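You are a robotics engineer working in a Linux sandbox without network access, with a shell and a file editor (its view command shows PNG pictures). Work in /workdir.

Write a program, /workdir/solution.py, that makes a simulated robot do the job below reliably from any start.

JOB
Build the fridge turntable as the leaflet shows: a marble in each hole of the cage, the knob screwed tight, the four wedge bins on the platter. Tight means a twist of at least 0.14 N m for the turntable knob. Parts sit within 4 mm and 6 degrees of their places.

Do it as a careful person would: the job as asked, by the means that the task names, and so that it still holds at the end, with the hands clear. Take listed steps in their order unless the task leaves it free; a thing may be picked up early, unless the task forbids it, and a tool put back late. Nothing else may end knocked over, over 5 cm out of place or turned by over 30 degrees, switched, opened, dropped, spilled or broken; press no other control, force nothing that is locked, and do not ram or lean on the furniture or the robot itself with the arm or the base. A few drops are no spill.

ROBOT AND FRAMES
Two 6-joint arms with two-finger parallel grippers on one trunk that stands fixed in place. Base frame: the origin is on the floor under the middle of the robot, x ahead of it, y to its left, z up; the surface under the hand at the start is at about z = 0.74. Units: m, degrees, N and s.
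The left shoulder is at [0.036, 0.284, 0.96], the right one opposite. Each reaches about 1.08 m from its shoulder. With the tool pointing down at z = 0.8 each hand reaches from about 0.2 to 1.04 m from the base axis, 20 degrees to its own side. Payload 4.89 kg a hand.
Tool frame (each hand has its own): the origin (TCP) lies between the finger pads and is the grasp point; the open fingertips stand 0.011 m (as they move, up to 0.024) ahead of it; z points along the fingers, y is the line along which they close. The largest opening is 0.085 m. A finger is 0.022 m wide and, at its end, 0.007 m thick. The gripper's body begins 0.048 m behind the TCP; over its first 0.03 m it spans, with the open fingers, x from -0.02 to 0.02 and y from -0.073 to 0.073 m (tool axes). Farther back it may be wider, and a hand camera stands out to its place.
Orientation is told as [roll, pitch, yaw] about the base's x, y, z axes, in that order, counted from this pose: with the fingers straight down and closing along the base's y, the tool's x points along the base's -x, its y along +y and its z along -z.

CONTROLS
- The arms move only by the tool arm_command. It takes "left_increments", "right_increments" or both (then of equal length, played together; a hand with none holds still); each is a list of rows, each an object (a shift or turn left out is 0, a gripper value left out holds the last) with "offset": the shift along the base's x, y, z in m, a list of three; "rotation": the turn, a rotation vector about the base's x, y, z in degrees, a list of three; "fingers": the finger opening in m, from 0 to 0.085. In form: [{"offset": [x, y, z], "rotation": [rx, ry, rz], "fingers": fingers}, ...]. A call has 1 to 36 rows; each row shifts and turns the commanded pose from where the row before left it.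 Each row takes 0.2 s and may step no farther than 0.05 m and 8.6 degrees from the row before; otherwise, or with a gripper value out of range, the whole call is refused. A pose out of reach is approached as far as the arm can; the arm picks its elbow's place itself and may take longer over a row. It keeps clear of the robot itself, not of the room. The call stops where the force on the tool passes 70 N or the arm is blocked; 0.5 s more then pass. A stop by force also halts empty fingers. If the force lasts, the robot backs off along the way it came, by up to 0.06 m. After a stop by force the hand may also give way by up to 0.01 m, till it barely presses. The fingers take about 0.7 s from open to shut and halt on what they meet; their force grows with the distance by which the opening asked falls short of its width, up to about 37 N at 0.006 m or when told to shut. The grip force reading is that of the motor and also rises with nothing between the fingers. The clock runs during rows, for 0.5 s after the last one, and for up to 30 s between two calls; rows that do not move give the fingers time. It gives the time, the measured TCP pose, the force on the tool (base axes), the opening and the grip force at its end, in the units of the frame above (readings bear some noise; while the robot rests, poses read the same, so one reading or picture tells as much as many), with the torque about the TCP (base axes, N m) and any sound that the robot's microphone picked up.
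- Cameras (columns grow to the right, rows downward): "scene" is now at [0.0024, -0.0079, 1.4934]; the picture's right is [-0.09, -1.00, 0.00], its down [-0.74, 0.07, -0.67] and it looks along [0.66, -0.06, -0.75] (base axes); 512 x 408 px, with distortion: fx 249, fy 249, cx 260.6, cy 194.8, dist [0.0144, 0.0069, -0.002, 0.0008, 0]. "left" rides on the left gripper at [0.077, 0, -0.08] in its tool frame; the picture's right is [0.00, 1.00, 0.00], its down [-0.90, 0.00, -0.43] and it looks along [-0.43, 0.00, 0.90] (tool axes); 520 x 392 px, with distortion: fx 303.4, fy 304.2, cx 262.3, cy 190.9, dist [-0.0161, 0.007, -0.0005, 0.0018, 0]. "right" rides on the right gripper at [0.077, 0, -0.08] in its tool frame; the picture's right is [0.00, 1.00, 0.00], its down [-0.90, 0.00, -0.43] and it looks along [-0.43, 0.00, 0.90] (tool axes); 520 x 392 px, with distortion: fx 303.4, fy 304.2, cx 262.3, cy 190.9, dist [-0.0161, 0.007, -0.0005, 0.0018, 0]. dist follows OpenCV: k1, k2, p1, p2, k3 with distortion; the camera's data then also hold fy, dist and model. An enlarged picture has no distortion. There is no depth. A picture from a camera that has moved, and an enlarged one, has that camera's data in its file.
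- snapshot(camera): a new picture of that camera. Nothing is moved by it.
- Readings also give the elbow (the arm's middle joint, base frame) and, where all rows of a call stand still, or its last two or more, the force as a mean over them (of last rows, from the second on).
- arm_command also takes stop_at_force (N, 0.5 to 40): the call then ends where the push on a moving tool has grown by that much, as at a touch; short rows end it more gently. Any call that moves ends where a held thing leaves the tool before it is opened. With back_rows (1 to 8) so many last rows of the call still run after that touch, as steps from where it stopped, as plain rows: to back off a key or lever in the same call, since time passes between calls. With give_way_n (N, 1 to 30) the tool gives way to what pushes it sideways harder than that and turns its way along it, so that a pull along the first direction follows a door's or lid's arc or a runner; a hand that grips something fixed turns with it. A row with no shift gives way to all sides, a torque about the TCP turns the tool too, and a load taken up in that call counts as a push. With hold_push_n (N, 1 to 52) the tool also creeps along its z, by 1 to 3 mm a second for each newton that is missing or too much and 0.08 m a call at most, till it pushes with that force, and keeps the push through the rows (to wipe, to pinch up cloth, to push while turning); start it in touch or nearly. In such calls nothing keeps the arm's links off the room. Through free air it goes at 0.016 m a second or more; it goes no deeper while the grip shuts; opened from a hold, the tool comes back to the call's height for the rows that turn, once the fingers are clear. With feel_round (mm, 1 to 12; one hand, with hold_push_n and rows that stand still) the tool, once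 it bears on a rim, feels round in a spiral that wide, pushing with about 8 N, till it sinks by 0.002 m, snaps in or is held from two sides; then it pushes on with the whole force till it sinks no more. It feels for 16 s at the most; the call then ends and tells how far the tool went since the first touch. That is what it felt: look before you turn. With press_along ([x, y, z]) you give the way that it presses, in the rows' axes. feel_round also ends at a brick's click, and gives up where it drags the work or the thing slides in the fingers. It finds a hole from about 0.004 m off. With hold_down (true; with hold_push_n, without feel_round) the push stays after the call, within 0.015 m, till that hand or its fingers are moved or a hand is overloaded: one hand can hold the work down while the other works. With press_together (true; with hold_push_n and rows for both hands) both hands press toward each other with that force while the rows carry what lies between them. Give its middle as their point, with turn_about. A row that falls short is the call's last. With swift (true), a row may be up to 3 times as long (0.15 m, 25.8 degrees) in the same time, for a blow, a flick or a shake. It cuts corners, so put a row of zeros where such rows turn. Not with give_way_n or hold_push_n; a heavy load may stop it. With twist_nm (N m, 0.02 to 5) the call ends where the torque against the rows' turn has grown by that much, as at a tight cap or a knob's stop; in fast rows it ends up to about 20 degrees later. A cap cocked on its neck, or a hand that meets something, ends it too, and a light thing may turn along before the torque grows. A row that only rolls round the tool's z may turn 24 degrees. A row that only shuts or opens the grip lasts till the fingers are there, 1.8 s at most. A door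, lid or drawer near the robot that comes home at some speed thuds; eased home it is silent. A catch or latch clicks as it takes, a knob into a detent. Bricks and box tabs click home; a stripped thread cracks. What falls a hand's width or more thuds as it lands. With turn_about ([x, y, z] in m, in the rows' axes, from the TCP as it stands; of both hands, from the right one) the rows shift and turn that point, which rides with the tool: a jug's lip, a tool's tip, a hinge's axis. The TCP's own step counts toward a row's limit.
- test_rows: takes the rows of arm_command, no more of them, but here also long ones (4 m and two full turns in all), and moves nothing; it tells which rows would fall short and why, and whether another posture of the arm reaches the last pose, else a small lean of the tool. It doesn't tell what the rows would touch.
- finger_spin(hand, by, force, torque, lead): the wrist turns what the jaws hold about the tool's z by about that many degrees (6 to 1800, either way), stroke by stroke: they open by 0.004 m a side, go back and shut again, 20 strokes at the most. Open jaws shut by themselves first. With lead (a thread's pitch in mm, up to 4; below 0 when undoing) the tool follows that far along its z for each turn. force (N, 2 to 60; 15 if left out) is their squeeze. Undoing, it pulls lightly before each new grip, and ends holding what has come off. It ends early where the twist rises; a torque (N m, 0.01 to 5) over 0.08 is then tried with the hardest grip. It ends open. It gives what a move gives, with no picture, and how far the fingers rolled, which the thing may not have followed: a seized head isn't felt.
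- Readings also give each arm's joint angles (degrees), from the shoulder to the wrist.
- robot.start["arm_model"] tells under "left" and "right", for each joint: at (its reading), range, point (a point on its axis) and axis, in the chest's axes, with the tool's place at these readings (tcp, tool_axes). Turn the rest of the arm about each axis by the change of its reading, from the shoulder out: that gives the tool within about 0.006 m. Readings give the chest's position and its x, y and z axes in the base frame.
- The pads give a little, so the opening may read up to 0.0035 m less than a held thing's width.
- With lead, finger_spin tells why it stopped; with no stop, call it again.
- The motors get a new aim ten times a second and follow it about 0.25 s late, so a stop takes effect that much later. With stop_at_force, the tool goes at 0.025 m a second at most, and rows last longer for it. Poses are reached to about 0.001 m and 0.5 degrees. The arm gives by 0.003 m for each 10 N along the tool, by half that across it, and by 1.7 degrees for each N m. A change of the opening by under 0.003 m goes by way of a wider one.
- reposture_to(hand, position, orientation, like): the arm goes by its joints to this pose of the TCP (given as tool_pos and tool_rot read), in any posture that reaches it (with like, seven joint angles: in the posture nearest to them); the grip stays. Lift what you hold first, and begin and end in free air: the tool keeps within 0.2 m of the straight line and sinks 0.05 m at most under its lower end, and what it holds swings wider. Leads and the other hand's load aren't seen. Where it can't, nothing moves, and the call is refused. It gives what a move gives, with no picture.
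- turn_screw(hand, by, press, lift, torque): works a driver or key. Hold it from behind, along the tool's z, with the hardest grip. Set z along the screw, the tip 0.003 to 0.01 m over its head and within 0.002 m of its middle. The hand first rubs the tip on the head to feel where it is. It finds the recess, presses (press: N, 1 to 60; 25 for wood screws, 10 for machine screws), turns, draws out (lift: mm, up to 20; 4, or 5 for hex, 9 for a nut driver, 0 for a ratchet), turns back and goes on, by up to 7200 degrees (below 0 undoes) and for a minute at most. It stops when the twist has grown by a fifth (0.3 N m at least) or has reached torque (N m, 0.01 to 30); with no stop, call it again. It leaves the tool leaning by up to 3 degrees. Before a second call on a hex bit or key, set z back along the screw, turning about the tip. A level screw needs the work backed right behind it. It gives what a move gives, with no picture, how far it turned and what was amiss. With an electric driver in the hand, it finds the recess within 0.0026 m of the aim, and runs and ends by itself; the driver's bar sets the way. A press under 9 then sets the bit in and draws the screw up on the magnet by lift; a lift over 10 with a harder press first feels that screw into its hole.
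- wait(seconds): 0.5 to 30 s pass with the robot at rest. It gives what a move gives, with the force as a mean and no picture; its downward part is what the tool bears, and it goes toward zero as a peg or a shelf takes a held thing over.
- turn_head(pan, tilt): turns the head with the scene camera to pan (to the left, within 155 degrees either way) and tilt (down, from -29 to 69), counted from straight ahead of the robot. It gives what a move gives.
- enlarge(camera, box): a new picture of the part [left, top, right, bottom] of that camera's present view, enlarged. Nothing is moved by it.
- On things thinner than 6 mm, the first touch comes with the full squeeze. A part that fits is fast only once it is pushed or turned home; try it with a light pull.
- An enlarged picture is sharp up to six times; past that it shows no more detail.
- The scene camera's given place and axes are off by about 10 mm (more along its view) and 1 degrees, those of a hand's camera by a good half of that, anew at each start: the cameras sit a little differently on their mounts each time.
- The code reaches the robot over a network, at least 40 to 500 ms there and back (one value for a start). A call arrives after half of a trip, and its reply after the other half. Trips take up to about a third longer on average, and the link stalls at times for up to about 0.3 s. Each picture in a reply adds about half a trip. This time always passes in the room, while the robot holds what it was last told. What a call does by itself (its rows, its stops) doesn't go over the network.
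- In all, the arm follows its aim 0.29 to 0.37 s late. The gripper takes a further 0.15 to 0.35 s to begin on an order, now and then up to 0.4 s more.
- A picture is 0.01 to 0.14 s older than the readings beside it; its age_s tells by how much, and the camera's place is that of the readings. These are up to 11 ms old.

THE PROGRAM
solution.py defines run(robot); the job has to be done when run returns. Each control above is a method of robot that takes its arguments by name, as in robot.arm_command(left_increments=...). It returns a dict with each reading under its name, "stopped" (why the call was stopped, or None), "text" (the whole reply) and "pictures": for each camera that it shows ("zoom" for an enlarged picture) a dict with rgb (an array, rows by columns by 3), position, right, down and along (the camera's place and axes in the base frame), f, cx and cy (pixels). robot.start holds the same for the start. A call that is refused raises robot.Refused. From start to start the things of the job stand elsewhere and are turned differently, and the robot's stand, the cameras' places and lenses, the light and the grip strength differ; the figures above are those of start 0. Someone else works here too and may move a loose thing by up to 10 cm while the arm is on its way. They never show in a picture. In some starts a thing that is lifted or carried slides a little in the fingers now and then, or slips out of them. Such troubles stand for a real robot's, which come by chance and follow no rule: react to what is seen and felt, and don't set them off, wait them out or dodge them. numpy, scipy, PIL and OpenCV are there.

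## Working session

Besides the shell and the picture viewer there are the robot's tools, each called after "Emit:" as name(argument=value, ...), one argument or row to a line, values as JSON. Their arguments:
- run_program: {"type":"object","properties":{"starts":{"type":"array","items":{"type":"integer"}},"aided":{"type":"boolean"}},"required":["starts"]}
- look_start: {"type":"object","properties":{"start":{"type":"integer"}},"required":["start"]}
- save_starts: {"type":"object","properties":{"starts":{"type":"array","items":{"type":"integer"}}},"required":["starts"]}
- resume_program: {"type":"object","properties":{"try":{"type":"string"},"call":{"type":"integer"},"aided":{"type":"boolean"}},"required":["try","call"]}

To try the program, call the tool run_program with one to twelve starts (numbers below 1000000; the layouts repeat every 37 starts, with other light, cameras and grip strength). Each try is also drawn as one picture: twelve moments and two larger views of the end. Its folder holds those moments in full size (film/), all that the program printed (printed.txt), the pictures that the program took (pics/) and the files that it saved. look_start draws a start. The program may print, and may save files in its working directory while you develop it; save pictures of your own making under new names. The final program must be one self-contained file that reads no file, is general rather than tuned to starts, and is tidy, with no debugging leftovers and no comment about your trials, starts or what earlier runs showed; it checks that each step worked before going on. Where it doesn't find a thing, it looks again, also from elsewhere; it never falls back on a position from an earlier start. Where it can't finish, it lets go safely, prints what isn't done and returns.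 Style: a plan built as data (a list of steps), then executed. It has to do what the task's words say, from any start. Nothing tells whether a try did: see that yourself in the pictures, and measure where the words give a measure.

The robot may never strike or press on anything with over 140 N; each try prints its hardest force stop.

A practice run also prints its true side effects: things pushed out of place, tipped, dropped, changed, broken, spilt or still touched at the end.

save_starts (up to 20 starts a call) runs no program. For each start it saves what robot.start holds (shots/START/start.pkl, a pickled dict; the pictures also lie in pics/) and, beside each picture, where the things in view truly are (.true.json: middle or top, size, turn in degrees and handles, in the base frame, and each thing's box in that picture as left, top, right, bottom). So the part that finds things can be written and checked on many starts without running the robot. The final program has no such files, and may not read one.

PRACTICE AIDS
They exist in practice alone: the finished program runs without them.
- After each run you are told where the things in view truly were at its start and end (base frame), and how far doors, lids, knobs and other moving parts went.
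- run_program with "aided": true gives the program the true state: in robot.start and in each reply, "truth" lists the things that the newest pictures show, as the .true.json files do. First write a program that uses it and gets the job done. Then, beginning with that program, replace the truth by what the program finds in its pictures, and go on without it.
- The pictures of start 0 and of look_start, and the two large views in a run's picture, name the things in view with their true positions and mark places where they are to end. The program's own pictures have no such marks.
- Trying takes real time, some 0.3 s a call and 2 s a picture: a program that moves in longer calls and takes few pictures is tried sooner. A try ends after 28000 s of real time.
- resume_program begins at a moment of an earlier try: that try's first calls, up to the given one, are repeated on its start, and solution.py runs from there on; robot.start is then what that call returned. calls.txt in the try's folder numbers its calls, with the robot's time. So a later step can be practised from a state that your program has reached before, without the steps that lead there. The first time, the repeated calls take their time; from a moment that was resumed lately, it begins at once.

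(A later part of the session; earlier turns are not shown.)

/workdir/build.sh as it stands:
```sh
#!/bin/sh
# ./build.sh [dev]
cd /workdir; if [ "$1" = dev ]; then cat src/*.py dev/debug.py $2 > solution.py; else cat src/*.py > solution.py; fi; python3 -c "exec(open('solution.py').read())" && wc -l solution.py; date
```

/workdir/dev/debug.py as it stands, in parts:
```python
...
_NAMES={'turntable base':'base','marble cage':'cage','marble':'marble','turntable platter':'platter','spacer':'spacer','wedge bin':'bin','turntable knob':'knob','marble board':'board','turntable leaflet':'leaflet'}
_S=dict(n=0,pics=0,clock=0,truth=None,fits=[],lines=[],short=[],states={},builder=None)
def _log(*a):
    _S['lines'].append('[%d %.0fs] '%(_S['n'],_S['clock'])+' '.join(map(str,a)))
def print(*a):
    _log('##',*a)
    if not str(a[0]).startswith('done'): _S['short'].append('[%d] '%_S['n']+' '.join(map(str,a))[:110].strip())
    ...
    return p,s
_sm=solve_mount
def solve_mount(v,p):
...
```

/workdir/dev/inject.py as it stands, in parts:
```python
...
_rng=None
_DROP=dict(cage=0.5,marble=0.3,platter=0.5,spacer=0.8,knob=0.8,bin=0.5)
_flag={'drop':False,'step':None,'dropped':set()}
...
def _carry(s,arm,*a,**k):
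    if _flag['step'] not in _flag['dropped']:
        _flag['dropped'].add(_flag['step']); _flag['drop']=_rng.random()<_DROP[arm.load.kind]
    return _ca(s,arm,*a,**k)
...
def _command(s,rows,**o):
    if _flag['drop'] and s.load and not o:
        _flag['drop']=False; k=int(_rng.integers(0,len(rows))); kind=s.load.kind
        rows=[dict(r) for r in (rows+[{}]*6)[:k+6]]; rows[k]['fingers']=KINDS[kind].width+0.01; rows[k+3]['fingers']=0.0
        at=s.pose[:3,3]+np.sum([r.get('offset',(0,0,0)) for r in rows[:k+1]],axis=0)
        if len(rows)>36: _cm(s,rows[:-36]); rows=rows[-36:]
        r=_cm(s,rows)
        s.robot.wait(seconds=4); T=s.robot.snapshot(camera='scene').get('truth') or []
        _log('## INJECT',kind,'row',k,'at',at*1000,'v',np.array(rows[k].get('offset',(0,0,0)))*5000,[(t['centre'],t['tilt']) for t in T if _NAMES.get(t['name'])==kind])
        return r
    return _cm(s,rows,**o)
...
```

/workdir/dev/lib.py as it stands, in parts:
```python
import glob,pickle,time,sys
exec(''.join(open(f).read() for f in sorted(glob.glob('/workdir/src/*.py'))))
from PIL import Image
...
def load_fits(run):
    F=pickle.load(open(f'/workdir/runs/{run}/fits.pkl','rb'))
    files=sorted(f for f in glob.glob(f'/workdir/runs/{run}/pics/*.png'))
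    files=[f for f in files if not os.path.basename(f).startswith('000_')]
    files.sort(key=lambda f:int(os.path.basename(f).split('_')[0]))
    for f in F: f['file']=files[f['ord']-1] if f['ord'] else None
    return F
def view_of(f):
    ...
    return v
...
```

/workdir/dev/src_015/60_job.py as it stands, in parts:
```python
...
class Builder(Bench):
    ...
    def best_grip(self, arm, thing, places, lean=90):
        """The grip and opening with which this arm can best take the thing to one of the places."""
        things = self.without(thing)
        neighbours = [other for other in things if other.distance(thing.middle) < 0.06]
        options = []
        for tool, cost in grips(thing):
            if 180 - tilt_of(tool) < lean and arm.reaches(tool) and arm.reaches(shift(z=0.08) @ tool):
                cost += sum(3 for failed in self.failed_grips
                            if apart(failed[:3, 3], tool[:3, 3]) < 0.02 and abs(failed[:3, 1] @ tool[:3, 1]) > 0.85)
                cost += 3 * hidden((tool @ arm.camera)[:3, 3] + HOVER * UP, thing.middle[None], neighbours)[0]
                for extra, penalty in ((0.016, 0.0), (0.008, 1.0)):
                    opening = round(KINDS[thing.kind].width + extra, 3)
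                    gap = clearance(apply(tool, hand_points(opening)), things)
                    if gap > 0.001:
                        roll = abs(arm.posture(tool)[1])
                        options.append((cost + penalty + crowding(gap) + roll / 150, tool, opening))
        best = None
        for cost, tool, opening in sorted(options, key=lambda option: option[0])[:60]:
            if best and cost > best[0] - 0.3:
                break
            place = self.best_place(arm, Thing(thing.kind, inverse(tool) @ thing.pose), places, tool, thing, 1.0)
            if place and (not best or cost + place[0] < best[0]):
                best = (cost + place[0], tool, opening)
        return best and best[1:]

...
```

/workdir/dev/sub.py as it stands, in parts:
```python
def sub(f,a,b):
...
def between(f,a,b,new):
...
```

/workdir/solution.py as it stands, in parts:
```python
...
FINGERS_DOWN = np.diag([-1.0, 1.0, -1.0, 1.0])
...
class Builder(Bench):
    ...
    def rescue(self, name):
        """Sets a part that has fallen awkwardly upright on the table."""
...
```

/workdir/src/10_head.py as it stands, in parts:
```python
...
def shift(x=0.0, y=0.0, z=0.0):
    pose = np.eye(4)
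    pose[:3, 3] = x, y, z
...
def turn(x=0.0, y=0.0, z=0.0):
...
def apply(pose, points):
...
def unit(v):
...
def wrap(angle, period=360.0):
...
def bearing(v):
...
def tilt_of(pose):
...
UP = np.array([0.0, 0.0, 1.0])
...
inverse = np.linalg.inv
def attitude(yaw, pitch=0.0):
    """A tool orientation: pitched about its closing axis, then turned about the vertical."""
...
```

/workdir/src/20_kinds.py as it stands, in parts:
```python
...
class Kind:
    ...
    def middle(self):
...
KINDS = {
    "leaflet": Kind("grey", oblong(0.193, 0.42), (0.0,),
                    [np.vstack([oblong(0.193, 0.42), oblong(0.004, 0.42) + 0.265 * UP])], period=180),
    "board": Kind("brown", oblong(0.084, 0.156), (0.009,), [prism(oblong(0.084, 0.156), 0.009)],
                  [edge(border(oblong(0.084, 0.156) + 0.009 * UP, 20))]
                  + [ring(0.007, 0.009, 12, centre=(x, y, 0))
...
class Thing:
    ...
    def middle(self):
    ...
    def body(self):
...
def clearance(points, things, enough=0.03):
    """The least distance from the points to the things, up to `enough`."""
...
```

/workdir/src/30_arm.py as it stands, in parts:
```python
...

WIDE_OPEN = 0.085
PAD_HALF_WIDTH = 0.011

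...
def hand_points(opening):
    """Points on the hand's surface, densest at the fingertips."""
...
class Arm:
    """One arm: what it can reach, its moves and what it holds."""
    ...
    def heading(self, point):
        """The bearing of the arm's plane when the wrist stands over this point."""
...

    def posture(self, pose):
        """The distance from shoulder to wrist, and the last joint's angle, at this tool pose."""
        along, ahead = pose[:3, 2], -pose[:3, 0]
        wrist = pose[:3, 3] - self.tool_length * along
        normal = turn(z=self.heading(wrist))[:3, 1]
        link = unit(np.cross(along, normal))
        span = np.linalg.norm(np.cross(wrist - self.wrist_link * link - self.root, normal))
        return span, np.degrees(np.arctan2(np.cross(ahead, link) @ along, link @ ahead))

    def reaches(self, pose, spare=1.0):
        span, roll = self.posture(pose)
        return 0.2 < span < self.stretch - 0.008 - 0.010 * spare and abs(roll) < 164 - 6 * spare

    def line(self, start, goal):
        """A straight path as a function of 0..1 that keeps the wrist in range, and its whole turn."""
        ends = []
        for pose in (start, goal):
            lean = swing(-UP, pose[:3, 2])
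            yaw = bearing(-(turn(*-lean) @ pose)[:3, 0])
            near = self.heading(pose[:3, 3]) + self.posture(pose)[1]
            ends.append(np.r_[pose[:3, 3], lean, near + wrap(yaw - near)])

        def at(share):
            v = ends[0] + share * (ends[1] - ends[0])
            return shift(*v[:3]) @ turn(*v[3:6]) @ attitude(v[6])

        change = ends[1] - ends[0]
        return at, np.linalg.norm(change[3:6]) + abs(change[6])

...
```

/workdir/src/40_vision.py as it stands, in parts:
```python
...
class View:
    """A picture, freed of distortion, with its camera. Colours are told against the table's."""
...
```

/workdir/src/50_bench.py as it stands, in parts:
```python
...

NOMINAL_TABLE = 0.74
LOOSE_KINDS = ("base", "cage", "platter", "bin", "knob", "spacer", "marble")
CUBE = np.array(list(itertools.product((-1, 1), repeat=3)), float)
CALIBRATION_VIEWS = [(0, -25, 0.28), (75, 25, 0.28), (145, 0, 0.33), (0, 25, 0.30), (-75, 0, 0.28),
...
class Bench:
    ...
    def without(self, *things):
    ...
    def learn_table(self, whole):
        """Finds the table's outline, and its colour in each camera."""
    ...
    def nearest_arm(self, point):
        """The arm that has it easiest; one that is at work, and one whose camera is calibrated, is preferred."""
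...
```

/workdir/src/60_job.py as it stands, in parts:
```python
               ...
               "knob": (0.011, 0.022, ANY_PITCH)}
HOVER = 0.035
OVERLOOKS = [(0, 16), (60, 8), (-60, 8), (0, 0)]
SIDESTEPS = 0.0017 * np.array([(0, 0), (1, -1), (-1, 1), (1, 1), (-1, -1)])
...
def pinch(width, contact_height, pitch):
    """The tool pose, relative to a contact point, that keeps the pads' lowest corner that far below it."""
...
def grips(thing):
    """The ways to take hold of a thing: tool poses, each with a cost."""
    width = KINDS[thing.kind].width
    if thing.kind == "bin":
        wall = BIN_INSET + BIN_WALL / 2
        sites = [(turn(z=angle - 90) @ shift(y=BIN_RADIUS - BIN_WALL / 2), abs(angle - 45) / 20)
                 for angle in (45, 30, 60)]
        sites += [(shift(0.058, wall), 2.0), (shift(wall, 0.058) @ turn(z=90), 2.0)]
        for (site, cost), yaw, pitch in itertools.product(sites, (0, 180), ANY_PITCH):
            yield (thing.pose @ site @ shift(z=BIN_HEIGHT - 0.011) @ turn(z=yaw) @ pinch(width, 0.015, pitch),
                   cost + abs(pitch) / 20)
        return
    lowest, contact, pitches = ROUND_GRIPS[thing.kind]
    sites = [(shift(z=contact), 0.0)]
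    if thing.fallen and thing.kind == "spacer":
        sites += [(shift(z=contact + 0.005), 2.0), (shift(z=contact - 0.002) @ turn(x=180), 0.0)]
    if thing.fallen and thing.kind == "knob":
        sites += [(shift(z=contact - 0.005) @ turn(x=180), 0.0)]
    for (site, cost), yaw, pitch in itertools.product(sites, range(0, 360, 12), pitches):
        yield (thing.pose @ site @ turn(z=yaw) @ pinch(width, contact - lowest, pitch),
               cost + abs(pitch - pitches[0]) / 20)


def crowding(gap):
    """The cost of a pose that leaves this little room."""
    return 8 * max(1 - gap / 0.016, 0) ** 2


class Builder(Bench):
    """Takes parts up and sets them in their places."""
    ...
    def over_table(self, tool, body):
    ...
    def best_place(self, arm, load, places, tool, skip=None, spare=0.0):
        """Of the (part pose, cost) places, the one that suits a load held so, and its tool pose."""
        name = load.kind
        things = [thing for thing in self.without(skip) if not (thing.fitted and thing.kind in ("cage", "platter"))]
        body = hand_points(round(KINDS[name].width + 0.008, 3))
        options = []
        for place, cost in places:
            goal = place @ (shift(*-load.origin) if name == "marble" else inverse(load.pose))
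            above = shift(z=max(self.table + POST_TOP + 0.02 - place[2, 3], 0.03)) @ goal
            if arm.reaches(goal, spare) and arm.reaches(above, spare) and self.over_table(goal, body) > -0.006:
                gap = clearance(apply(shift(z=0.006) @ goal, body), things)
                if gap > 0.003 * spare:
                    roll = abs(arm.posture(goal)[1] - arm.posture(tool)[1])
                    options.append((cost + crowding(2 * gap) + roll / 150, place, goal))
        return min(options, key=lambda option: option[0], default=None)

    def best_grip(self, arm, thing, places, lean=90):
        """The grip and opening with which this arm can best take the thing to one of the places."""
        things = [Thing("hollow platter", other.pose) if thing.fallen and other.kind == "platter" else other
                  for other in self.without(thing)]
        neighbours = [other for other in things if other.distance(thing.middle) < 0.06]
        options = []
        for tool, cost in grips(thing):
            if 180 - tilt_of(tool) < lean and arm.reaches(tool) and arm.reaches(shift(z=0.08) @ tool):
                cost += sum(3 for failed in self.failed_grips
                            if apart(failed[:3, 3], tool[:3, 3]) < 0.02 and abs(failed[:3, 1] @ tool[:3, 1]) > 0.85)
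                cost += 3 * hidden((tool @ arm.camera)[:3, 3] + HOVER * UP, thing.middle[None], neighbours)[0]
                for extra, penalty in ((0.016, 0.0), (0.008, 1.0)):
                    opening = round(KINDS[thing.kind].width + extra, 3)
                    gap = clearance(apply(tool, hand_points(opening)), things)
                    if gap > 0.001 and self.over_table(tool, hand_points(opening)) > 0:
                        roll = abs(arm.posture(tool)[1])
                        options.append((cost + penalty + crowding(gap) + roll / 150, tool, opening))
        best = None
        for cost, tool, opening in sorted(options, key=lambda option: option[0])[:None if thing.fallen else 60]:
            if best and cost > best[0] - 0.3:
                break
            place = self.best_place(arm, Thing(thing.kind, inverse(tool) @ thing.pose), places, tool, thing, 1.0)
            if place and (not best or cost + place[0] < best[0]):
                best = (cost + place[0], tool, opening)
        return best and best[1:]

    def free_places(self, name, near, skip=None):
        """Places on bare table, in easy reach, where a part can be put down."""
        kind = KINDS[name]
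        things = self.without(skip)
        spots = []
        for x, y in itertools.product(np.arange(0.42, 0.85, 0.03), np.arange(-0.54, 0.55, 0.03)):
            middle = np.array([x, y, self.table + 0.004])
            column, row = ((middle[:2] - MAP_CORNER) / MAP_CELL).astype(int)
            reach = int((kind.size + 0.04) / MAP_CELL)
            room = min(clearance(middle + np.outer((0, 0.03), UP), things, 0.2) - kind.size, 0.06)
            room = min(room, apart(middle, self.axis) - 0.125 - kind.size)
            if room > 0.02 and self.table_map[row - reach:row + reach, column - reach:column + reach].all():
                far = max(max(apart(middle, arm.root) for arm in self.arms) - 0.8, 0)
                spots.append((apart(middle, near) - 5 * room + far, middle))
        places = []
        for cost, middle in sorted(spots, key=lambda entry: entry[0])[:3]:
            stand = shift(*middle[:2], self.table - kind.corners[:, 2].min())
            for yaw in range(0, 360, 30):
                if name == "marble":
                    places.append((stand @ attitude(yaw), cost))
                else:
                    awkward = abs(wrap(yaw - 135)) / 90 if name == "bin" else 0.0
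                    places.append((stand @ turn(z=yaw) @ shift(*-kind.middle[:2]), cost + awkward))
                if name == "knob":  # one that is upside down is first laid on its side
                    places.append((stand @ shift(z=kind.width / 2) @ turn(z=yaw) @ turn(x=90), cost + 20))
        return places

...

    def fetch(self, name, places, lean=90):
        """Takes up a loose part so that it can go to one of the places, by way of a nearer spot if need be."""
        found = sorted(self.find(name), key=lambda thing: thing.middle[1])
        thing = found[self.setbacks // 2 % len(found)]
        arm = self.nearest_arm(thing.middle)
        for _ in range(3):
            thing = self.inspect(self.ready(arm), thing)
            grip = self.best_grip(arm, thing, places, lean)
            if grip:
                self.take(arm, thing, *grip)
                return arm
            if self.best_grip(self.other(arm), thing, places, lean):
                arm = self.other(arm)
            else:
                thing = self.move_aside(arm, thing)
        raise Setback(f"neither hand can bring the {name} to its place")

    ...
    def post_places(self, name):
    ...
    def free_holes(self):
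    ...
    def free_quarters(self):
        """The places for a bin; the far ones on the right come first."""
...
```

```bash
cd /workdir && cat > /tmp/e3.py <<'E'
exec(open('/workdir/dev/sub.py').read())
H,K,A,V,B,J,P=['/workdir/src/'+n for n in('10_head.py','20_kinds.py','30_arm.py','40_vision.py','50_bench.py','60_job.py','90_plan.py')]
sub(J,'''        for tool, cost in grips(thing):
            if 180 - tilt_of(tool) < lean and arm.reaches(tool) and''','''        for tool, cost in grips(thing):
            lift = max(0.001 - self.over_table(tool, hand_points(KINDS[thing.kind].width)), 0)
            tool = shift(z=lift) @ tool
            if lift < 0.004 and 180 - tilt_of(tool) < lean and arm.reaches(tool) and''')
sub(J,' and self.over_table(tool, hand_points(opening)) > 0:',':')
sub('/workdir/dev/debug.py','_sm=solve_mount','''_fs=fit_silhouette
def fit_silhouette(views,name,known,point):
    p,s=_fs(views,name,known,point); c=apply(p,KINDS[name].corners); m=(c.min(0)+c.max(0))/2; e=''
    T=[t for v in views for t in v.truth or [] if _NAMES.get(t['name'])==name]
    if T:
        t=min(T,key=lambda t:np.linalg.norm(t['centre']-m)); e='ERR %s truetilt %s yaw %s'%((m-t['centre'])*1000,t['tilt'],t['yaw'])
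    _log('  SIL#%d'%len(_S['fits']),name,'q %.2f'%s,'at',m*1000,'tilt %.1f yaw %.1f'%(tilt_of(p),bearing(p[:3,0])),e)
    for v in views: _S['fits'].append(dict(ord=v.ord,cam=v.pose.copy(),tone=v.table_tone,clear=np.packbits(v.clear),name=name,guess=p,spans=None,frame=None,rows=None,pose=p,q=s,truth=v.truth,who=['sil','sil'],known=[(t.kind,t.pose,t.fitted) for t in known],point=point))
    return p,s
_pa=patches
def patches(views,name,*a):
    r=_pa(views,name,*a); _log('  patches',name,'pic',views[0].ord,[(p[:2]*1000).round().tolist() for p in r]); return r
_sm=solve_mount''')
sub('/workdir/dev/inject.py','''    if _flag['drop'] and s.load and not o:
        _flag['drop']=False; k=int(_rng.integers(0,len(rows))); kind=s.load.kind
''','''    if _flag['drop'] and s.load and not o and _flag['k']>=len(rows) and len(rows)==36: _flag['k']-=36
    elif _flag['drop'] and s.load and not o:
        _flag['drop']=False; k=_flag['k'] if _flag['k']<len(rows) else int(_rng.integers(len(rows)//2,len(rows))); kind=s.load.kind
''')
sub('/workdir/dev/inject.py','''<_DROP[arm.load.kind]''','''<_DROP[arm.load.kind]; _flag['k']=int(_rng.integers(10,50))''')
sub('/workdir/dev/inject.py','cage=0.5,marble=0.3,platter=0.5,spacer=0.8,knob=0.8,bin=0.5','cage=0.5,marble=0.12,platter=0.5,spacer=0.8,knob=0.9,bin=0.6')
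E
python3 /tmp/e3.py; cat > dev/t10.py <<'E'
exec(open('/workdir/dev/lib.py').read())
class R: start=pickle.load(open('/workdir/shots/8/start.pkl','rb'))
b=Builder(R); F=load_fits('013_start8')
b.learn_table(View(R.start['pictures']['scene']))
f=[f for f in F[:22] if f['name'] is None][-1]
X=(0.65,0.011)
loose=[Thing(k,p) for k,p in f['things'] if k!='base']
def route(name,places,h):
    for t in b.loose(name)[:3]:
        arm=b.nearest_arm(t.middle); g=b.best_grip(arm,t,places)
        if not g: print(name,'no grip'); continue
        b.things.remove(t); arm.aim=shift(z=.02)@g[0]; arm.load=Thing(name,inverse(g[0])@t.pose); arm.reading=dict(arm.reading); arm.reading[arm.name+'_width']=KINDS[name].width
        goal=shift(z=h)@b.best_place(arm,arm.load,places,arm.aim)[2]
        t0=time.time(); w=b.route(arm,goal); print(name,'%.1fs'%(time.time()-t0),[((p@arm.load.pose)[:3,3]*1000).round().astype(int).tolist() for p in w]); arm.load=None; b.things.append(t)
b.things=loose+[Thing('base',shift(*X,0.74),True)]
route('cage',b.post_places('cage'),.107)
b.things=b.without(*b.loose('cage'))+[Thing('cage',shift(*X,0.75),True)]
route('marble',b.free_holes(),.025)
b.things=b.without(*b.loose('marble'))
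route('platter',b.post_places('platter'),.087)
b.things=b.without(*b.loose('platter'))+[Thing('platter',shift(*X,0.77),True)]
route('spacer',b.post_places('spacer'),.037); route('bin',b.free_quarters(),.036)
rng=np.random.default_rng(1)
for name,tilt,where,z in (('spacer',90,(.8,-.15),.74),('spacer',0,(.69,-.02),.774),('spacer',0,(.735,-.01),.774),('spacer',90,(.69,-.03),.774),('knob',90,(.8,-.15),.74),('knob',180,(.8,-.15),.74),('knob',90,(.69,-.03),.774),('knob',180,(.69,-.03),.774),('bin',90,(.7,-.22),.74),('bin',47,(.7,-.22),.74)):
    out=[]; t0=time.time()
    for i in range(8):
        k=KINDS[name]; own=rng.choice([0,90,225]) if name=='bin' else 0
        pose=turn(z=i*45+10)@turn(x=tilt)@turn(z=own)@shift(*-k.middle); pose=shift(*where,z-apply(pose,k.corners)[:,2].min())@pose
        t=Thing(name,pose,fallen=True); keep=b.things; b.things=b.without(*b.loose('spacer'),*b.loose('knob'))+[t]
        pl=b.free_places(name,t.middle,t); r='-'
        for arm in b.arms[::-1]:
            g=b.best_grip(arm,t,pl)
            if g: c=b.best_place(arm,Thing(name,inverse(g[0])@t.pose),pl,g[0],t); r='%s%.0f>%.0f/%.0f'%(arm.name[0],180-tilt_of(g[0]),180-tilt_of(c[2]),tilt_of(c[1])); break
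        out.append(('(%d)'%own if name=='bin' else '')+r); b.things=keep
    print(name,tilt,where,out,'%.1fs'%((time.time()-t0)/8))
E
python3 dev/t10.py
```

```text
cage 2.3s [[596, -222, 776], [554, -139, 777], [554, -139, 849], [650, 11, 857], [650, 11, 857]]
marble 2.9s [[858, -10, 786], [622, -112, 786], [622, -112, 786], [592, 11, 790], [592, 11, 790]]
marble 2.9s [[868, -236, 786], [716, -268, 786], [716, -268, 786], [609, -30, 790], [609, -30, 790]]
marble 3.8s [[872, -288, 786], [644, -221, 786], [644, -221, 786], [592, 11, 790], [592, 11, 790]]
platter 2.9s [[574, 262, 860], [650, 11, 860], [650, 11, 857]]
bin 3.1s [[748, -479, 776], [627, -295, 776], [627, -295, 836], [650, 11, 836], [650, 11, 810]]
bin 3.3s [[991, 292, 812], [715, 20, 820], [715, 20, 844], [650, 11, 836], [650, 11, 810]]
bin 2.8s [[754, 312, 812], [738, 91, 812], [738, 91, 836], [650, 11, 836], [650, 11, 810]]
spacer 90 (0.8, -0.15) ['-', '-', '-', '-', '-', '-', '-', '-'] 0.4s
spacer 0 (0.69, -0.02) ['r0>0/0', 'r12>12/0', 'r0>0/0', 'r0>0/0', 'r0>0/0', 'r12>12/0', 'r0>0/0', 'r0>0/0'] 3.1s
spacer 0 (0.735, -0.01) ['-', '-', '-', '-', '-', '-', '-', '-'] 5.1s
spacer 90 (0.69, -0.03) ['-', '-', '-', '-', '-', '-', '-', '-'] 1.8s
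knob 90 (0.8, -0.15) ['r66>24/0', '-', 'r45>45/90', 'r66>66/90', 'r45>45/0', '-', 'r45>45/0', 'r66>24/0'] 0.4s
knob 180 (0.8, -0.15) ['r24>67/90', 'r24>67/90', '-', 'r24>67/90', 'r24>67/90', 'r45>48/90', 'r24>66/90', 'r24>67/90'] 7.2s
knob 90 (0.69, -0.03) ['r45>45/0', 'r45>45/0', '-', 'r45>45/90', 'r66>66/90', 'r45>45/90', '-', 'r45>45/0'] 1.1s
knob 180 (0.69, -0.03) ['r24>67/90', 'r24>66/90', 'r24>67/90', 'l35>57/90', 'r24>67/90', 'r24>66/90', '-', 'r24>66/90'] 7.6s
bin 90 (0.7, -0.22) ['(90)r66>35/0', '(90)r52>45/0', '(225)-', '(225)r66>35/0', '(0)r60>45/0', '(0)r90>0/0', '(225)r90>0/0', '(225)r73>24/0'] 0.2s
bin 47 (0.7, -0.22) ['(0)r47>0/0', '(0)r47>0/0', '(225)r45>12/0', '(90)r47>0/0', '(0)r47>0/0', '(225)r47>0/0', '(0)r47>0/0', '(90)r47>0/0'] 0.4s
```

```bash
cd /workdir && cat > /tmp/e4.py <<'E'
exec(open('/workdir/dev/sub.py').read())
H,K,A,V,B,J,P=['/workdir/src/'+n for n in('10_head.py','20_kinds.py','30_arm.py','40_vision.py','50_bench.py','60_job.py','90_plan.py')]
between(A,'    def posture(self','    def line(self','''    def posture(self, pose):
        """At this tool pose: the distance from shoulder to wrist, the last joint's angle, the wrist's height."""
        along, ahead = pose[:3, 2], -pose[:3, 0]
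        wrist = pose[:3, 3] - self.tool_length * along
        normal = turn(z=self.heading(wrist))[:3, 1]
        link = unit(np.cross(along, normal))
        forearm_end = wrist - self.wrist_link * link
        span = np.linalg.norm(np.cross(forearm_end - self.root, normal))
        roll = np.degrees(np.arctan2(np.cross(ahead, link) @ along, link @ ahead))
        return span, roll, min(wrist[2], forearm_end[2])

    def reaches(self, pose, spare=1.0):
        span, roll, height = self.posture(pose)
        return (0.2 < span < self.stretch - 0.008 - 0.010 * spare and abs(roll) < 164 - 6 * spare
                and height > NOMINAL_TABLE + 0.11 + 0.015 * spare)

''')
sub(B,'NOMINAL_TABLE = 0.74\n','')
sub(A,'WIDE_OPEN = 0.085\n','NOMINAL_TABLE = 0.74\nWIDE_OPEN = 0.085\n')
sub(J,'def best_grip(self, arm, thing, places, lean=90):','def best_grip(self, arm, thing, places, lean=STEEPEST_LEAN):')
sub(J,'def fetch(self, name, places, lean=90):','def fetch(self, name, places, lean=STEEPEST_LEAN):')
sub(J,'HOVER = 0.035\n','STEEPEST_LEAN = 62\nHOVER = 0.035\n')
sub(J,'''            if arm.reaches(goal, spare) and arm.reaches(above, spare) and self.over_table(goal, body) > -0.006:
''','''            if (180 - tilt_of(goal) < STEEPEST_LEAN and arm.reaches(goal, spare) and arm.reaches(above, spare)
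                    and self.over_table(goal, body) > -0.006):
''')
sub(J,'''        sites += [(shift(z=contact + 0.005), 2.0), (shift(z=contact - 0.002) @ turn(x=180), 0.0)]
''','''        sites += [(shift(z=contact + 0.004), 3.0), (shift(z=contact + 0.0075), 8.0),
                  (shift(z=contact - 0.002) @ turn(x=180), 0.0)]
''')
sub(J,'''                if name == "knob":  # one that is upside down is first laid on its side
                    places.append((stand @ shift(z=kind.width / 2) @ turn(z=yaw) @ turn(x=90), cost + 20))
''','''                if name == "spacer":
                    places.append((stand @ shift(*2 * kind.middle) @ turn(z=yaw) @ turn(x=180), cost))
                if name == "knob":  # one that cannot be stood up at once is laid with its head to the robot
                    places.append((stand @ shift(z=kind.width / 2) @ turn(z=yaw) @ turn(y=-90),
                                   cost + 20 + abs(wrap(yaw)) / 30))
''')
sub('/workdir/dev/t10.py','keep=b.things; b.things=b.without(',"keep=b.things; b.things=b.without(*b.loose('board'),")
E
python3 /tmp/e4.py; python3 dev/t10.py | tail -10; python3 - <<'E'
exec(open('/workdir/dev/lib.py').read())
class R: start=pickle.load(open('/workdir/shots/8/start.pkl','rb'))
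a=Arm(R,'left'); print(a.tool_length,a.wrist_link,[round(a.posture(shift(.9,.28,.76)@attitude(0,p))[2]-.74,3) for p in (-35,-45,-50,45)])
E
```

```text
spacer 90 (0.8, -0.15) ['-', '-', '-', '-', '-', '-', '-', '-'] 0.4s
spacer 0 (0.69, -0.02) ['r12>12/0', 'r12>12/0', 'r12>12/0', 'r12>12/0', 'r12>12/0', 'r12>12/0', 'r12>12/0', 'r12>12/0'] 3.9s
spacer 0 (0.735, -0.01) ['r12>12/0', 'r24>24/0', 'r0>0/0', 'r24>24/0', 'r12>12/0', 'r24>24/0', 'r0>0/0', 'r24>24/0'] 3.0s
spacer 90 (0.69, -0.03) ['-', '-', '-', '-', '-', '-', '-', '-'] 0.9s
knob 90 (0.8, -0.15) ['r55>35/0', '-', '-', '-', 'r45>45/0', '-', 'r45>45/0', 'r45>45/0'] 0.2s
knob 180 (0.8, -0.15) ['-', 'l45>46/90', 'r35>56/90', 'r45>46/90', 'r45>46/90', 'r45>46/90', 'r45>46/90', 'r35>56/90'] 1.8s
knob 90 (0.69, -0.03) ['r45>45/0', 'r45>45/0', '-', '-', '-', '-', '-', 'r45>45/0'] 0.7s
knob 180 (0.69, -0.03) ['l35>56/90', 'l45>46/90', '-', '-', '-', 'r35>55/90', 'r35>56/90', 'r35>56/90'] 3.3s
bin 90 (0.7, -0.22) ['(90)r60>45/0', '(90)r52>45/0', '(225)-', '(225)r60>45/0', '(0)r60>45/0', '(0)r60>35/0', '(225)l60>45/0', '(225)r60>45/0'] 0.3s
bin 47 (0.7, -0.22) ['(0)r47>0/0', '(0)r47>0/0', '(225)r45>12/0', '(90)r47>0/0', '(0)r47>0/0', '(225)r47>0/0', '(0)r47>0/0', '(90)r47>0/0'] 0.4s
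0.24210115 0.09996254397825674 [np.float64(0.161), np.float64(0.121), np.float64(0.099), np.float64(0.191)]
```

```bash
cd /workdir && cat > /tmp/e5.py <<'E'
exec(open('/workdir/dev/sub.py').read())
H,K,A,V,B,J,P=['/workdir/src/'+n for n in('10_head.py','20_kinds.py','30_arm.py','40_vision.py','50_bench.py','60_job.py','90_plan.py')]
between(J,'    sites = [(shift(z=contact), 0.0)]','def crowding','''    sites = [(thing.pose @ shift(z=contact), contact - lowest, 0.0)]
    if thing.fallen and thing.kind in TUMBLERS:
        depth = min(thing.middle[2] - thing.body[:, 2].min() - 0.002, 0.011)
        sites += [(shift(*thing.middle + higher * UP), depth, 1000 * higher) for higher in (0, 0.004, 0.0075)]
    for (site, depth, cost), yaw, pitch in itertools.product(sites, range(0, 360, 12), pitches):
        tool = site @ turn(z=yaw) @ pinch(width, depth, pitch)
        if abs(tool[:3, 1] @ thing.pose[:3, 2]) < 0.11:
            yield tool, cost + abs(pitch - pitches[0]) / 20


''')
sub(J,'STEEPEST_LEAN = 62\n','TUMBLERS = ("spacer", "knob")   # these may fall on their side or upside down\nSTEEPEST_LEAN = 62\n')
sub(J,'''            lift = max(0.001 - self.over_table(tool, hand_points(KINDS[thing.kind].width)), 0)
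            tool = shift(z=lift) @ tool
            if lift < 0.004 and 180''','''            if 180''')
sub(J,'if gap > 0.001:','if gap > 0.001 and self.over_table(tool, hand_points(opening)) > 0:')
sub(J,'''if name == "knob":  # one that cannot be stood up at once is laid with its head to the robot''','''if name in TUMBLERS:    # what cannot be stood up at once is first laid with its top to the robot''')
E
python3 /tmp/e5.py; python3 dev/t10.py | tail -10
```

```text
spacer 90 (0.8, -0.15) ['-', '-', '-', '-', '-', '-', '-', '-'] 1.0s
spacer 0 (0.69, -0.02) ['r12>12/0', 'r12>12/0', 'r12>12/0', 'r12>12/0', 'r12>12/0', 'r12>12/0', 'r12>12/0', 'r12>12/0'] 5.4s
spacer 0 (0.735, -0.01) ['r24>24/0', 'r24>24/0', 'r24>24/0', 'r24>24/0', 'r24>24/0', 'r24>24/0', 'r24>24/0', 'r24>24/0'] 4.9s
spacer 90 (0.69, -0.03) ['-', '-', '-', '-', '-', '-', '-', '-'] 1.7s
knob 90 (0.8, -0.15) ['r35>55/0', 'r35>55/0', '-', '-', 'r45>45/0', 'r45>45/0', 'r35>55/0', 'r35>55/0'] 0.6s
knob 180 (0.8, -0.15) ['-', 'l45>47/90', 'r35>57/90', 'r45>46/90', 'r45>47/90', 'r45>47/90', 'r45>46/90', 'r35>56/90'] 4.9s
knob 90 (0.69, -0.03) ['r35>55/0', 'r45>45/0', '-', '-', '-', '-', '-', 'r35>55/0'] 1.0s
knob 180 (0.69, -0.03) ['l35>56/90', 'l45>48/90', '-', '-', '-', 'r35>55/90', 'r45>48/90', 'r35>56/90'] 8.1s
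bin 90 (0.7, -0.22) ['(90)r60>45/0', '(90)r52>45/0', '(225)-', '(225)r60>45/0', '(0)r60>45/0', '(0)r60>35/0', '(225)l60>45/0', '(225)r60>45/0'] 0.2s
bin 47 (0.7, -0.22) ['(0)r47>0/0', '(0)r47>0/0', '(225)r45>12/0', '(90)r47>0/0', '(0)r47>0/0', '(225)r47>0/0', '(0)r47>0/0', '(90)r47>0/0'] 0.3s
```

```bash
cd /workdir && cat > /tmp/t.py <<'E'
s=open('/workdir/dev/t10.py').read(); s=s[:s.index('rng=')].replace('def route(name,places,h):','def route(*a): pass\ndef _r(name,places,h):'); exec(s)
b.things=b.without(*b.loose('board'),*b.loose('spacer'),*b.loose('knob'))
print([(t.kind,t.middle.round(2)) for t in b.things])
for name,i in (('spacer',6),('knob',2)):
    k=KINDS[name]; pose=turn(z=i*45+10)@turn(x=90)@shift(*-k.middle); pose=shift(.8,-.15,.74-apply(pose,k.corners)[:,2].min())@pose
    t=Thing(name,pose,fallen=True); arm=b.arms[1]; pl=b.free_places(name,t.middle,t); print(pl[0][0][:3,3],len(pl))
    for tool,c in grips(t):
        if 180-tilt_of(tool)<62 and c<3:
            hp=hand_points(round(k.width+.016,3)); p=b.best_place(arm,Thing(name,inverse(tool)@pose),pl,tool,t,1.0)
            print(name,tool[:3,2].round(2),round(c,1),arm.reaches(tool),np.round(arm.posture(tool),2),round(b.over_table(tool,hp),4),round(clearance(apply(tool,hp),b.things),3),p and round(p[0],1))
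E
python3 /tmp/t.py | cut -c1-250 | head -70
```

```text
[('leaflet', array([ 1.02, -0.07,  0.87])), ('bin', array([ 0.7 , -0.42,  0.77])), ('bin', array([0.97, 0.36, 0.77])), ('bin', array([0.77, 0.24, 0.77])), ('bin', array([ 0.51, -0.41,  0.77])), ('base', array([0.65, 0.01, 0.75])), ('cage', array([0.6
[ 0.78 -0.15  0.74] 108
spacer [ 0.61  0.59 -0.53] 2.2 False [  0.52 -23.83   0.81] -0.0175 0.03 -0.1
spacer [ 0.76  0.42 -0.5 ] 1.8 False [  0.52 -21.31   0.79] -0.0335 0.03 -0.1
spacer [ 0.63  0.47 -0.61] 2.2 False [  0.52 -15.92   0.84] -0.0128 0.03 0.1
spacer [ 0.78  0.32 -0.55] 1.8 False [  0.51 -12.48   0.81] -0.0322 0.021 0.1
spacer [ 0.66  0.34 -0.67] 2.2 False [ 0.52 -9.25  0.85] -0.0088 0.028 0.0
spacer [ 0.8   0.2  -0.57] 1.8 False [ 0.52 -4.24  0.82] -0.0289 0.01 0.0
spacer [ 0.68  0.2  -0.7 ] 2.2 False [ 0.52 -3.19  0.86] -0.0044 0.017 0.2
spacer [ 0.82  0.08 -0.57] 1.8 False [0.52 3.82 0.82] -0.0289 0.003 0.1
spacer [ 0.71  0.05 -0.7 ] 2.2 False [0.53 2.7  0.86] -0.0044 0.006 0.1
spacer [ 0.84 -0.03 -0.55] 1.8 False [ 0.53 12.11  0.81] -0.0322 -0.003 0.1
spacer [ 0.73 -0.09 -0.67] 2.2 False [0.54 8.83 0.85] -0.0088 -0.005 0.1
spacer [ 0.86 -0.14 -0.5 ] 1.8 False [ 0.55 21.02  0.79] -0.0335 -0.009 0.1
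spacer [ 0.76 -0.23 -0.61] 2.2 False [ 0.56 15.63  0.84] -0.0128 -0.009 0.1
spacer [ 0.78 -0.34 -0.53] 2.2 False [ 0.58 23.72  0.81] -0.0175 -0.007 0.2
spacer [ 0.61  0.59 -0.53] 2.2 False [  0.52 156.17   0.81] -0.0175 0.03 -0.1
spacer [ 0.76  0.42 -0.5 ] 1.8 False [  0.52 158.69   0.79] -0.0149 0.03 -0.1
spacer [ 0.63  0.47 -0.61] 2.2 False [  0.52 164.08   0.84] -0.0128 0.03 0.1
spacer [ 0.78  0.32 -0.55] 1.8 False [  0.51 167.52   0.81] -0.0102 0.021 0.1
spacer [ 0.66  0.34 -0.67] 2.2 False [  0.52 170.75   0.85] -0.0085 0.028 0.0
spacer [ 0.8   0.2  -0.57] 1.8 False [  0.52 175.76   0.82] -0.005 0.01 0.0
spacer [ 0.68  0.2  -0.7 ] 2.2 False [  0.52 176.81   0.86] -0.0032 0.017 0.2
spacer [ 0.82  0.08 -0.57] 1.8 False [   0.52 -176.18    0.82] -0.005 0.003 0.1
spacer [ 0.71  0.05 -0.7 ] 2.2 False [   0.53 -177.3     0.86] -0.0032 0.006 0.3
spacer [ 0.84 -0.03 -0.55] 1.8 False [   0.53 -167.89    0.81] -0.0102 -0.003 0.1
spacer [ 0.73 -0.09 -0.67] 2.2 False [   0.54 -171.17    0.85] -0.0085 -0.005 0.1
spacer [ 0.86 -0.14 -0.5 ] 1.8 False [   0.55 -158.98    0.79] -0.0149 -0.009 0.1
spacer [ 0.76 -0.23 -0.61] 2.2 False [   0.56 -164.37    0.84] -0.0128 -0.009 0.1
spacer [ 0.78 -0.34 -0.53] 2.2 False [   0.58 -156.28    0.81] -0.0175 -0.007 0.2
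spacer [ 0.  0. -1.] 0.0 True [0.68 1.74 1.01] 0.0049 0.03 None
spacer [ 0.2   0.04 -0.98] 0.6 True [0.63 1.82 0.98] 0.0048 0.03 None
spacer [-0.2  -0.04 -0.98] 0.6 True [0.73 1.59 1.01] 0.0048 0.03 None
spacer [ 0.4   0.08 -0.91] 1.2 True [0.58 1.83 0.95] 0.0047 0.028 None
spacer [-0.4  -0.08 -0.91] 1.2 True [0.79 1.4  0.99] 0.0047 0.03 None
spacer [ 0.56  0.12 -0.82] 1.8 True [0.55 1.75 0.91] 0.0045 0.02 None
spacer [-0.56 -0.12 -0.82] 1.8 False [0.84 1.2  0.97] 0.0045 -0.002 None
spacer [ 0.69  0.15 -0.71] 2.2 True [0.53 1.6  0.87] 0.0027 0.016 None
spacer [-0.69 -0.15 -0.71] 2.2 False [0.89 1.   0.94] 0.0043 -0.028 None
spacer [ 0.  0. -1.] 0.0 False [   0.68 -178.26    1.01] 0.0049 0.03 None
spacer [-0.2  -0.04 -0.98] 0.6 False [   0.73 -178.41    1.01] 0.0048 0.026 None
spacer [ 0.2   0.04 -0.98] 0.6 False [   0.63 -178.18    0.98] 0.0048 0.03 None
spacer [-0.4  -0.08 -0.91] 1.2 False [   0.79 -178.6     0.99] 0.0047 0.006 None
spacer [ 0.4   0.08 -0.91] 1.2 False [   0.58 -178.17    0.95] 0.0047 0.028 None
spacer [-0.56 -0.12 -0.82] 1.8 False [   0.84 -178.8     0.97] 0.0045 -0.016 None
spacer [ 0.56  0.12 -0.82] 1.8 False [   0.55 -178.25    0.91] 0.0045 0.02 None
spacer [-0.69 -0.15 -0.71] 2.2 False [   0.89 -179.      0.94] 0.0027 -0.033 None
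spacer [ 0.69  0.15 -0.71] 2.2 False [   0.53 -178.4     0.87] 0.0043 0.016 None
[ 0.78 -0.15  0.74] 72
knob [-0.61 -0.59 -0.53] 2.2 False [  0.93 142.83   0.89] -0.0159 -0.044 -0.0
knob [-0.76 -0.42 -0.5 ] 1.8 False [  0.95 152.36   0.88] -0.029 -0.051 -0.1
knob [-0.63 -0.47 -0.61] 2.2 False [  0.91 154.03   0.91] -0.0104 -0.033 -0.1
knob [-0.78 -0.32 -0.55] 1.8 False [  0.94 163.53   0.9 ] -0.0276 -0.05 -0.1
knob [-0.66 -0.34 -0.67] 2.2 False [  0.9  164.61   0.93] -0.0053 -0.033 -0.1
knob [-0.8  -0.2  -0.57] 1.8 False [  0.93 174.46   0.9 ] -0.0243 -0.049 0.1
knob [-0.68 -0.2  -0.7 ] 2.2 False [  0.89 174.81   0.94] -0.0009 -0.035 0.1
knob [-0.82 -0.08 -0.57] 1.8 False [   0.93 -174.69    0.9 ] -0.0243 -0.051 -0.0
knob [-0.71 -0.05 -0.7 ] 2.2 False [   0.89 -175.11    0.94] -0.0009 -0.038 -0.0
knob [-0.84  0.03 -0.55] 1.8 False [   0.93 -163.75    0.9 ] -0.0276 -0.058 -0.0
knob [-0.73  0.09 -0.67] 2.2 False [   0.89 -164.88    0.93] -0.0053 -0.041 -0.0
knob [-0.86  0.14 -0.5 ] 1.8 False [   0.93 -152.56    0.88] -0.029 -0.061 0.0
knob [-0.76  0.23 -0.61] 2.2 False [   0.89 -154.26    0.91] -0.0104 -0.046 0.0
knob [-0.78  0.34 -0.53] 2.2 False [   0.89 -143.01    0.89] -0.0159 -0.049 -0.1
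knob [-0.61 -0.59 -0.53] 2.2 False [  0.93 -37.17   0.89] -0.0159 -0.044 -0.1
knob [-0.76 -0.42 -0.5 ] 1.8 False [  0.95 -27.64   0.88] -0.0117 -0.051 -0.1
knob [-0.63 -0.47 -0.61] 2.2 False [  0.91 -25.97   0.91] -0.0104 -0.033 -0.1
knob [-0.78 -0.32 -0.55] 1.8 False [  0.94 -16.47   0.9 ] -0.0061 -0.05 -0.1
knob [-0.66 -0.34 -0.67] 2.2 False [  0.9  -15.39   0.93] -0.0053 -0.03 -0.1
knob [-0.8  -0.2  -0.57] 1.8 False [ 0.93 -5.54  0.9 ] -0.0 -0.049 -0.1
knob [-0.68 -0.2  -0.7 ] 2.2 False [ 0.89 -5.19  0.94] 0.0008 -0.03 -0.1
```

```bash
cd /workdir && cat > /tmp/e6.py <<'E'
exec(open('/workdir/dev/sub.py').read())
H,K,A,V,B,J,P=['/workdir/src/'+n for n in('10_head.py','20_kinds.py','30_arm.py','40_vision.py','50_bench.py','60_job.py','90_plan.py')]
between(J,'''                if name == "spacer":
                    places''','        return places','''                if name == "knob":  # if it cannot be stood up at once, it is first laid with its head to the robot
                    places += [(stand @ shift(z=kind.width / 2) @ turn(z=aim) @ turn(y=-90) @ turn(z=yaw), cost + 20)
                               for aim in (-70, 0, 70)]
''')
sub(J,'TUMBLERS = ("spacer", "knob")   # these may fall on their side or upside down\n','')
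sub(J,'thing.kind in TUMBLERS','thing.kind in ("spacer", "knob")')
sub(J,'hand_points(opening)) > 0:','hand_points(opening)) > 0.002:')
sub(J,'self.over_table(goal, body) > -0.006','self.over_table(goal, body) > -0.011')
sub(J,'''[:None if thing.fallen else 60]:''','''[:200 if thing.fallen else 60]:''')
E
python3 /tmp/e6.py; python3 dev/t10.py | tail -10
```

```text
spacer 90 (0.8, -0.15) ['r45>45/0', 'r35>55/0', '-', '-', '-', 'r45>45/0', 'r35>55/0', '-'] 0.6s
spacer 0 (0.69, -0.02) ['r12>12/0', 'r12>12/0', 'r12>12/0', 'r12>12/0', 'r12>12/0', 'r12>12/0', 'r12>12/0', 'r12>12/0'] 5.3s
spacer 0 (0.735, -0.01) ['r24>24/0', 'r24>24/0', 'r24>24/0', 'r24>24/0', 'r24>24/0', 'r24>24/0', 'r24>24/0', 'r24>24/0'] 4.8s
spacer 90 (0.69, -0.03) ['r45>45/0', 'r45>45/0', '-', '-', '-', '-', '-', '-'] 1.1s
knob 90 (0.8, -0.15) ['r35>55/0', 'r35>55/0', 'r0>0/90', 'r0>0/90', 'r45>45/0', 'r45>45/0', 'r35>55/0', 'r35>55/0'] 1.4s
knob 180 (0.8, -0.15) ['r35>60/90', 'r35>57/90', 'r35>60/90', 'r35>57/90', 'r35>60/90', 'r35>57/90', 'r35>60/90', 'r35>57/90'] 2.7s
knob 90 (0.69, -0.03) ['r35>55/0', 'r45>45/0', 'r12>32/90', 'r24>39/90', 'r0>30/90', 'r0>30/90', 'r12>12/90', 'r35>55/0'] 1.5s
knob 180 (0.69, -0.03) ['r35>55/90', 'r35>57/90', 'r35>55/90', 'r35>57/90', 'r35>55/90', 'r35>57/90', 'r35>55/90', 'r35>57/90'] 5.0s
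bin 90 (0.7, -0.22) ['(90)r60>45/0', '(90)r52>45/0', '(225)-', '(225)r60>45/0', '(0)r60>45/0', '(0)r60>35/0', '(225)l60>45/0', '(225)r60>45/0'] 0.2s
bin 47 (0.7, -0.22) ['(0)r47>0/0', '(0)r47>0/0', '(225)r45>12/0', '(90)r47>0/0', '(0)r47>0/0', '(225)r47>0/0', '(0)r47>0/0', '(90)r47>0/0'] 0.4s
```

```bash
cd /workdir && ./build.sh dev dev/inject.py && (python3 -m pyflakes solution.py 2>&1 | head); cat > dev/t11.py <<'E'
# smoke test of rescue() with a fake robot that obeys and pictures from run 015
exec(open('/workdir/dev/lib.py').read())
class R:
    start=pickle.load(open('/workdir/shots/8/start.pkl','rb')); Refused=KeyError
F=load_fits('015_start8'); f=[f for f in F if f['name'] and f['who'][1]=='follow_turntable'][-2]
b=Builder(R); b.learn_table(View(R.start['pictures']['scene']))
X=(0.65,0.012)
g=[g for g in F if g['name'] is None][-1]
b.things=[Thing(k,p,k in('base','cage','platter','marble')) for k,p in g['things']]
def command(s,rows,**o):
    p=s.pose; r=dict(s.reading)
    for row in rows:
        assert np.linalg.norm(row.get('offset',0))<=0.05 and np.linalg.norm(row.get('rotation',0))<=8.6
        p[:3,3]+=row.get('offset',(0,0,0)); p[:3,:3]=turn(*row.get('rotation',(0,0,0)))[:3,:3]@p[:3,:3]
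        if 'fingers' in row: r[s.name+'_width']=max(row['fingers'],0.028)
    r[s.name+'_tool_pos']=p[:3,3]; r[s.name+'_tool_rot']=Rotation.from_matrix((p@FINGERS_DOWN)[:3,:3]).as_euler('xyz',degrees=True); s.reading=r
    print(s.name,len(rows),o,p[:3,3]*1000,r[s.name+'_tool_rot'])
Arm.command=command; Arm.rest=lambda s:None
for a in b.arms: a.mount_error=np.zeros(6)
b.view=lambda *a:view_of(f)
_fs=fit_silhouette
def fit_silhouette(v,n,k,p):
    r=_fs(v,n,k,p); print('SIL',p,r[0][:3,3],r[1]); return shift(.67,-.016,.784)@turn(x=21)@shift(z=-.006),0.9
b.busy=b.arms[1]; b.busy.focus=np.array([.66,.005,.87])
b.find_turntable=lambda:sys.exit()
b.rescue('spacer')
E
python3 dev/t11.py
```

```text
1832 solution.py
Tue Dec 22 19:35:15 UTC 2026
python3.13: No module named pyflakes
right 11 {} [ 440. -580. 1080.] [  0.   0. -20.]
left 10 {} [ 712.5    10.72 1032.33] [-0.   16.    5.92]
left 22 {} [729.53  51.7  935.68] [   0.    -25.   -125.39]
left 21 {} [596.24  17.38 935.68] [ -0.   -25.   -25.39]
left 21 {} [ 653.18 -107.92  935.68] [ -0.   -25.    74.61]
SIL [ 0.68 -0.02  0.75] [ 0.68 -0.02  0.77] 0.9148351648351649
left 22 {} [665.39 -28.46 838.76] [ 10.39   6.28 -60.53]
left 12 {'stop_at_force': 4.0} [669.03 -22.08 804.54] [ 10.39   6.28 -60.53]
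left 1 {} [669.03 -22.08 804.54] [ 10.39   6.28 -60.53]
left 6 {} [669.03 -22.08 824.54] [ 10.39   6.28 -60.53]
left 29 {} [ 599.03 -178.31  797.36] [  0. -12. -60.]
left 19 {'stop_at_force': 4.0} [ 599.03 -178.31  761.36] [  0. -12. -60.]
left 1 {} [ 599.03 -178.31  761.36] [  0. -12. -60.]
left 9 {} [ 599.03 -178.31  801.36] [  0. -12. -60.]
```

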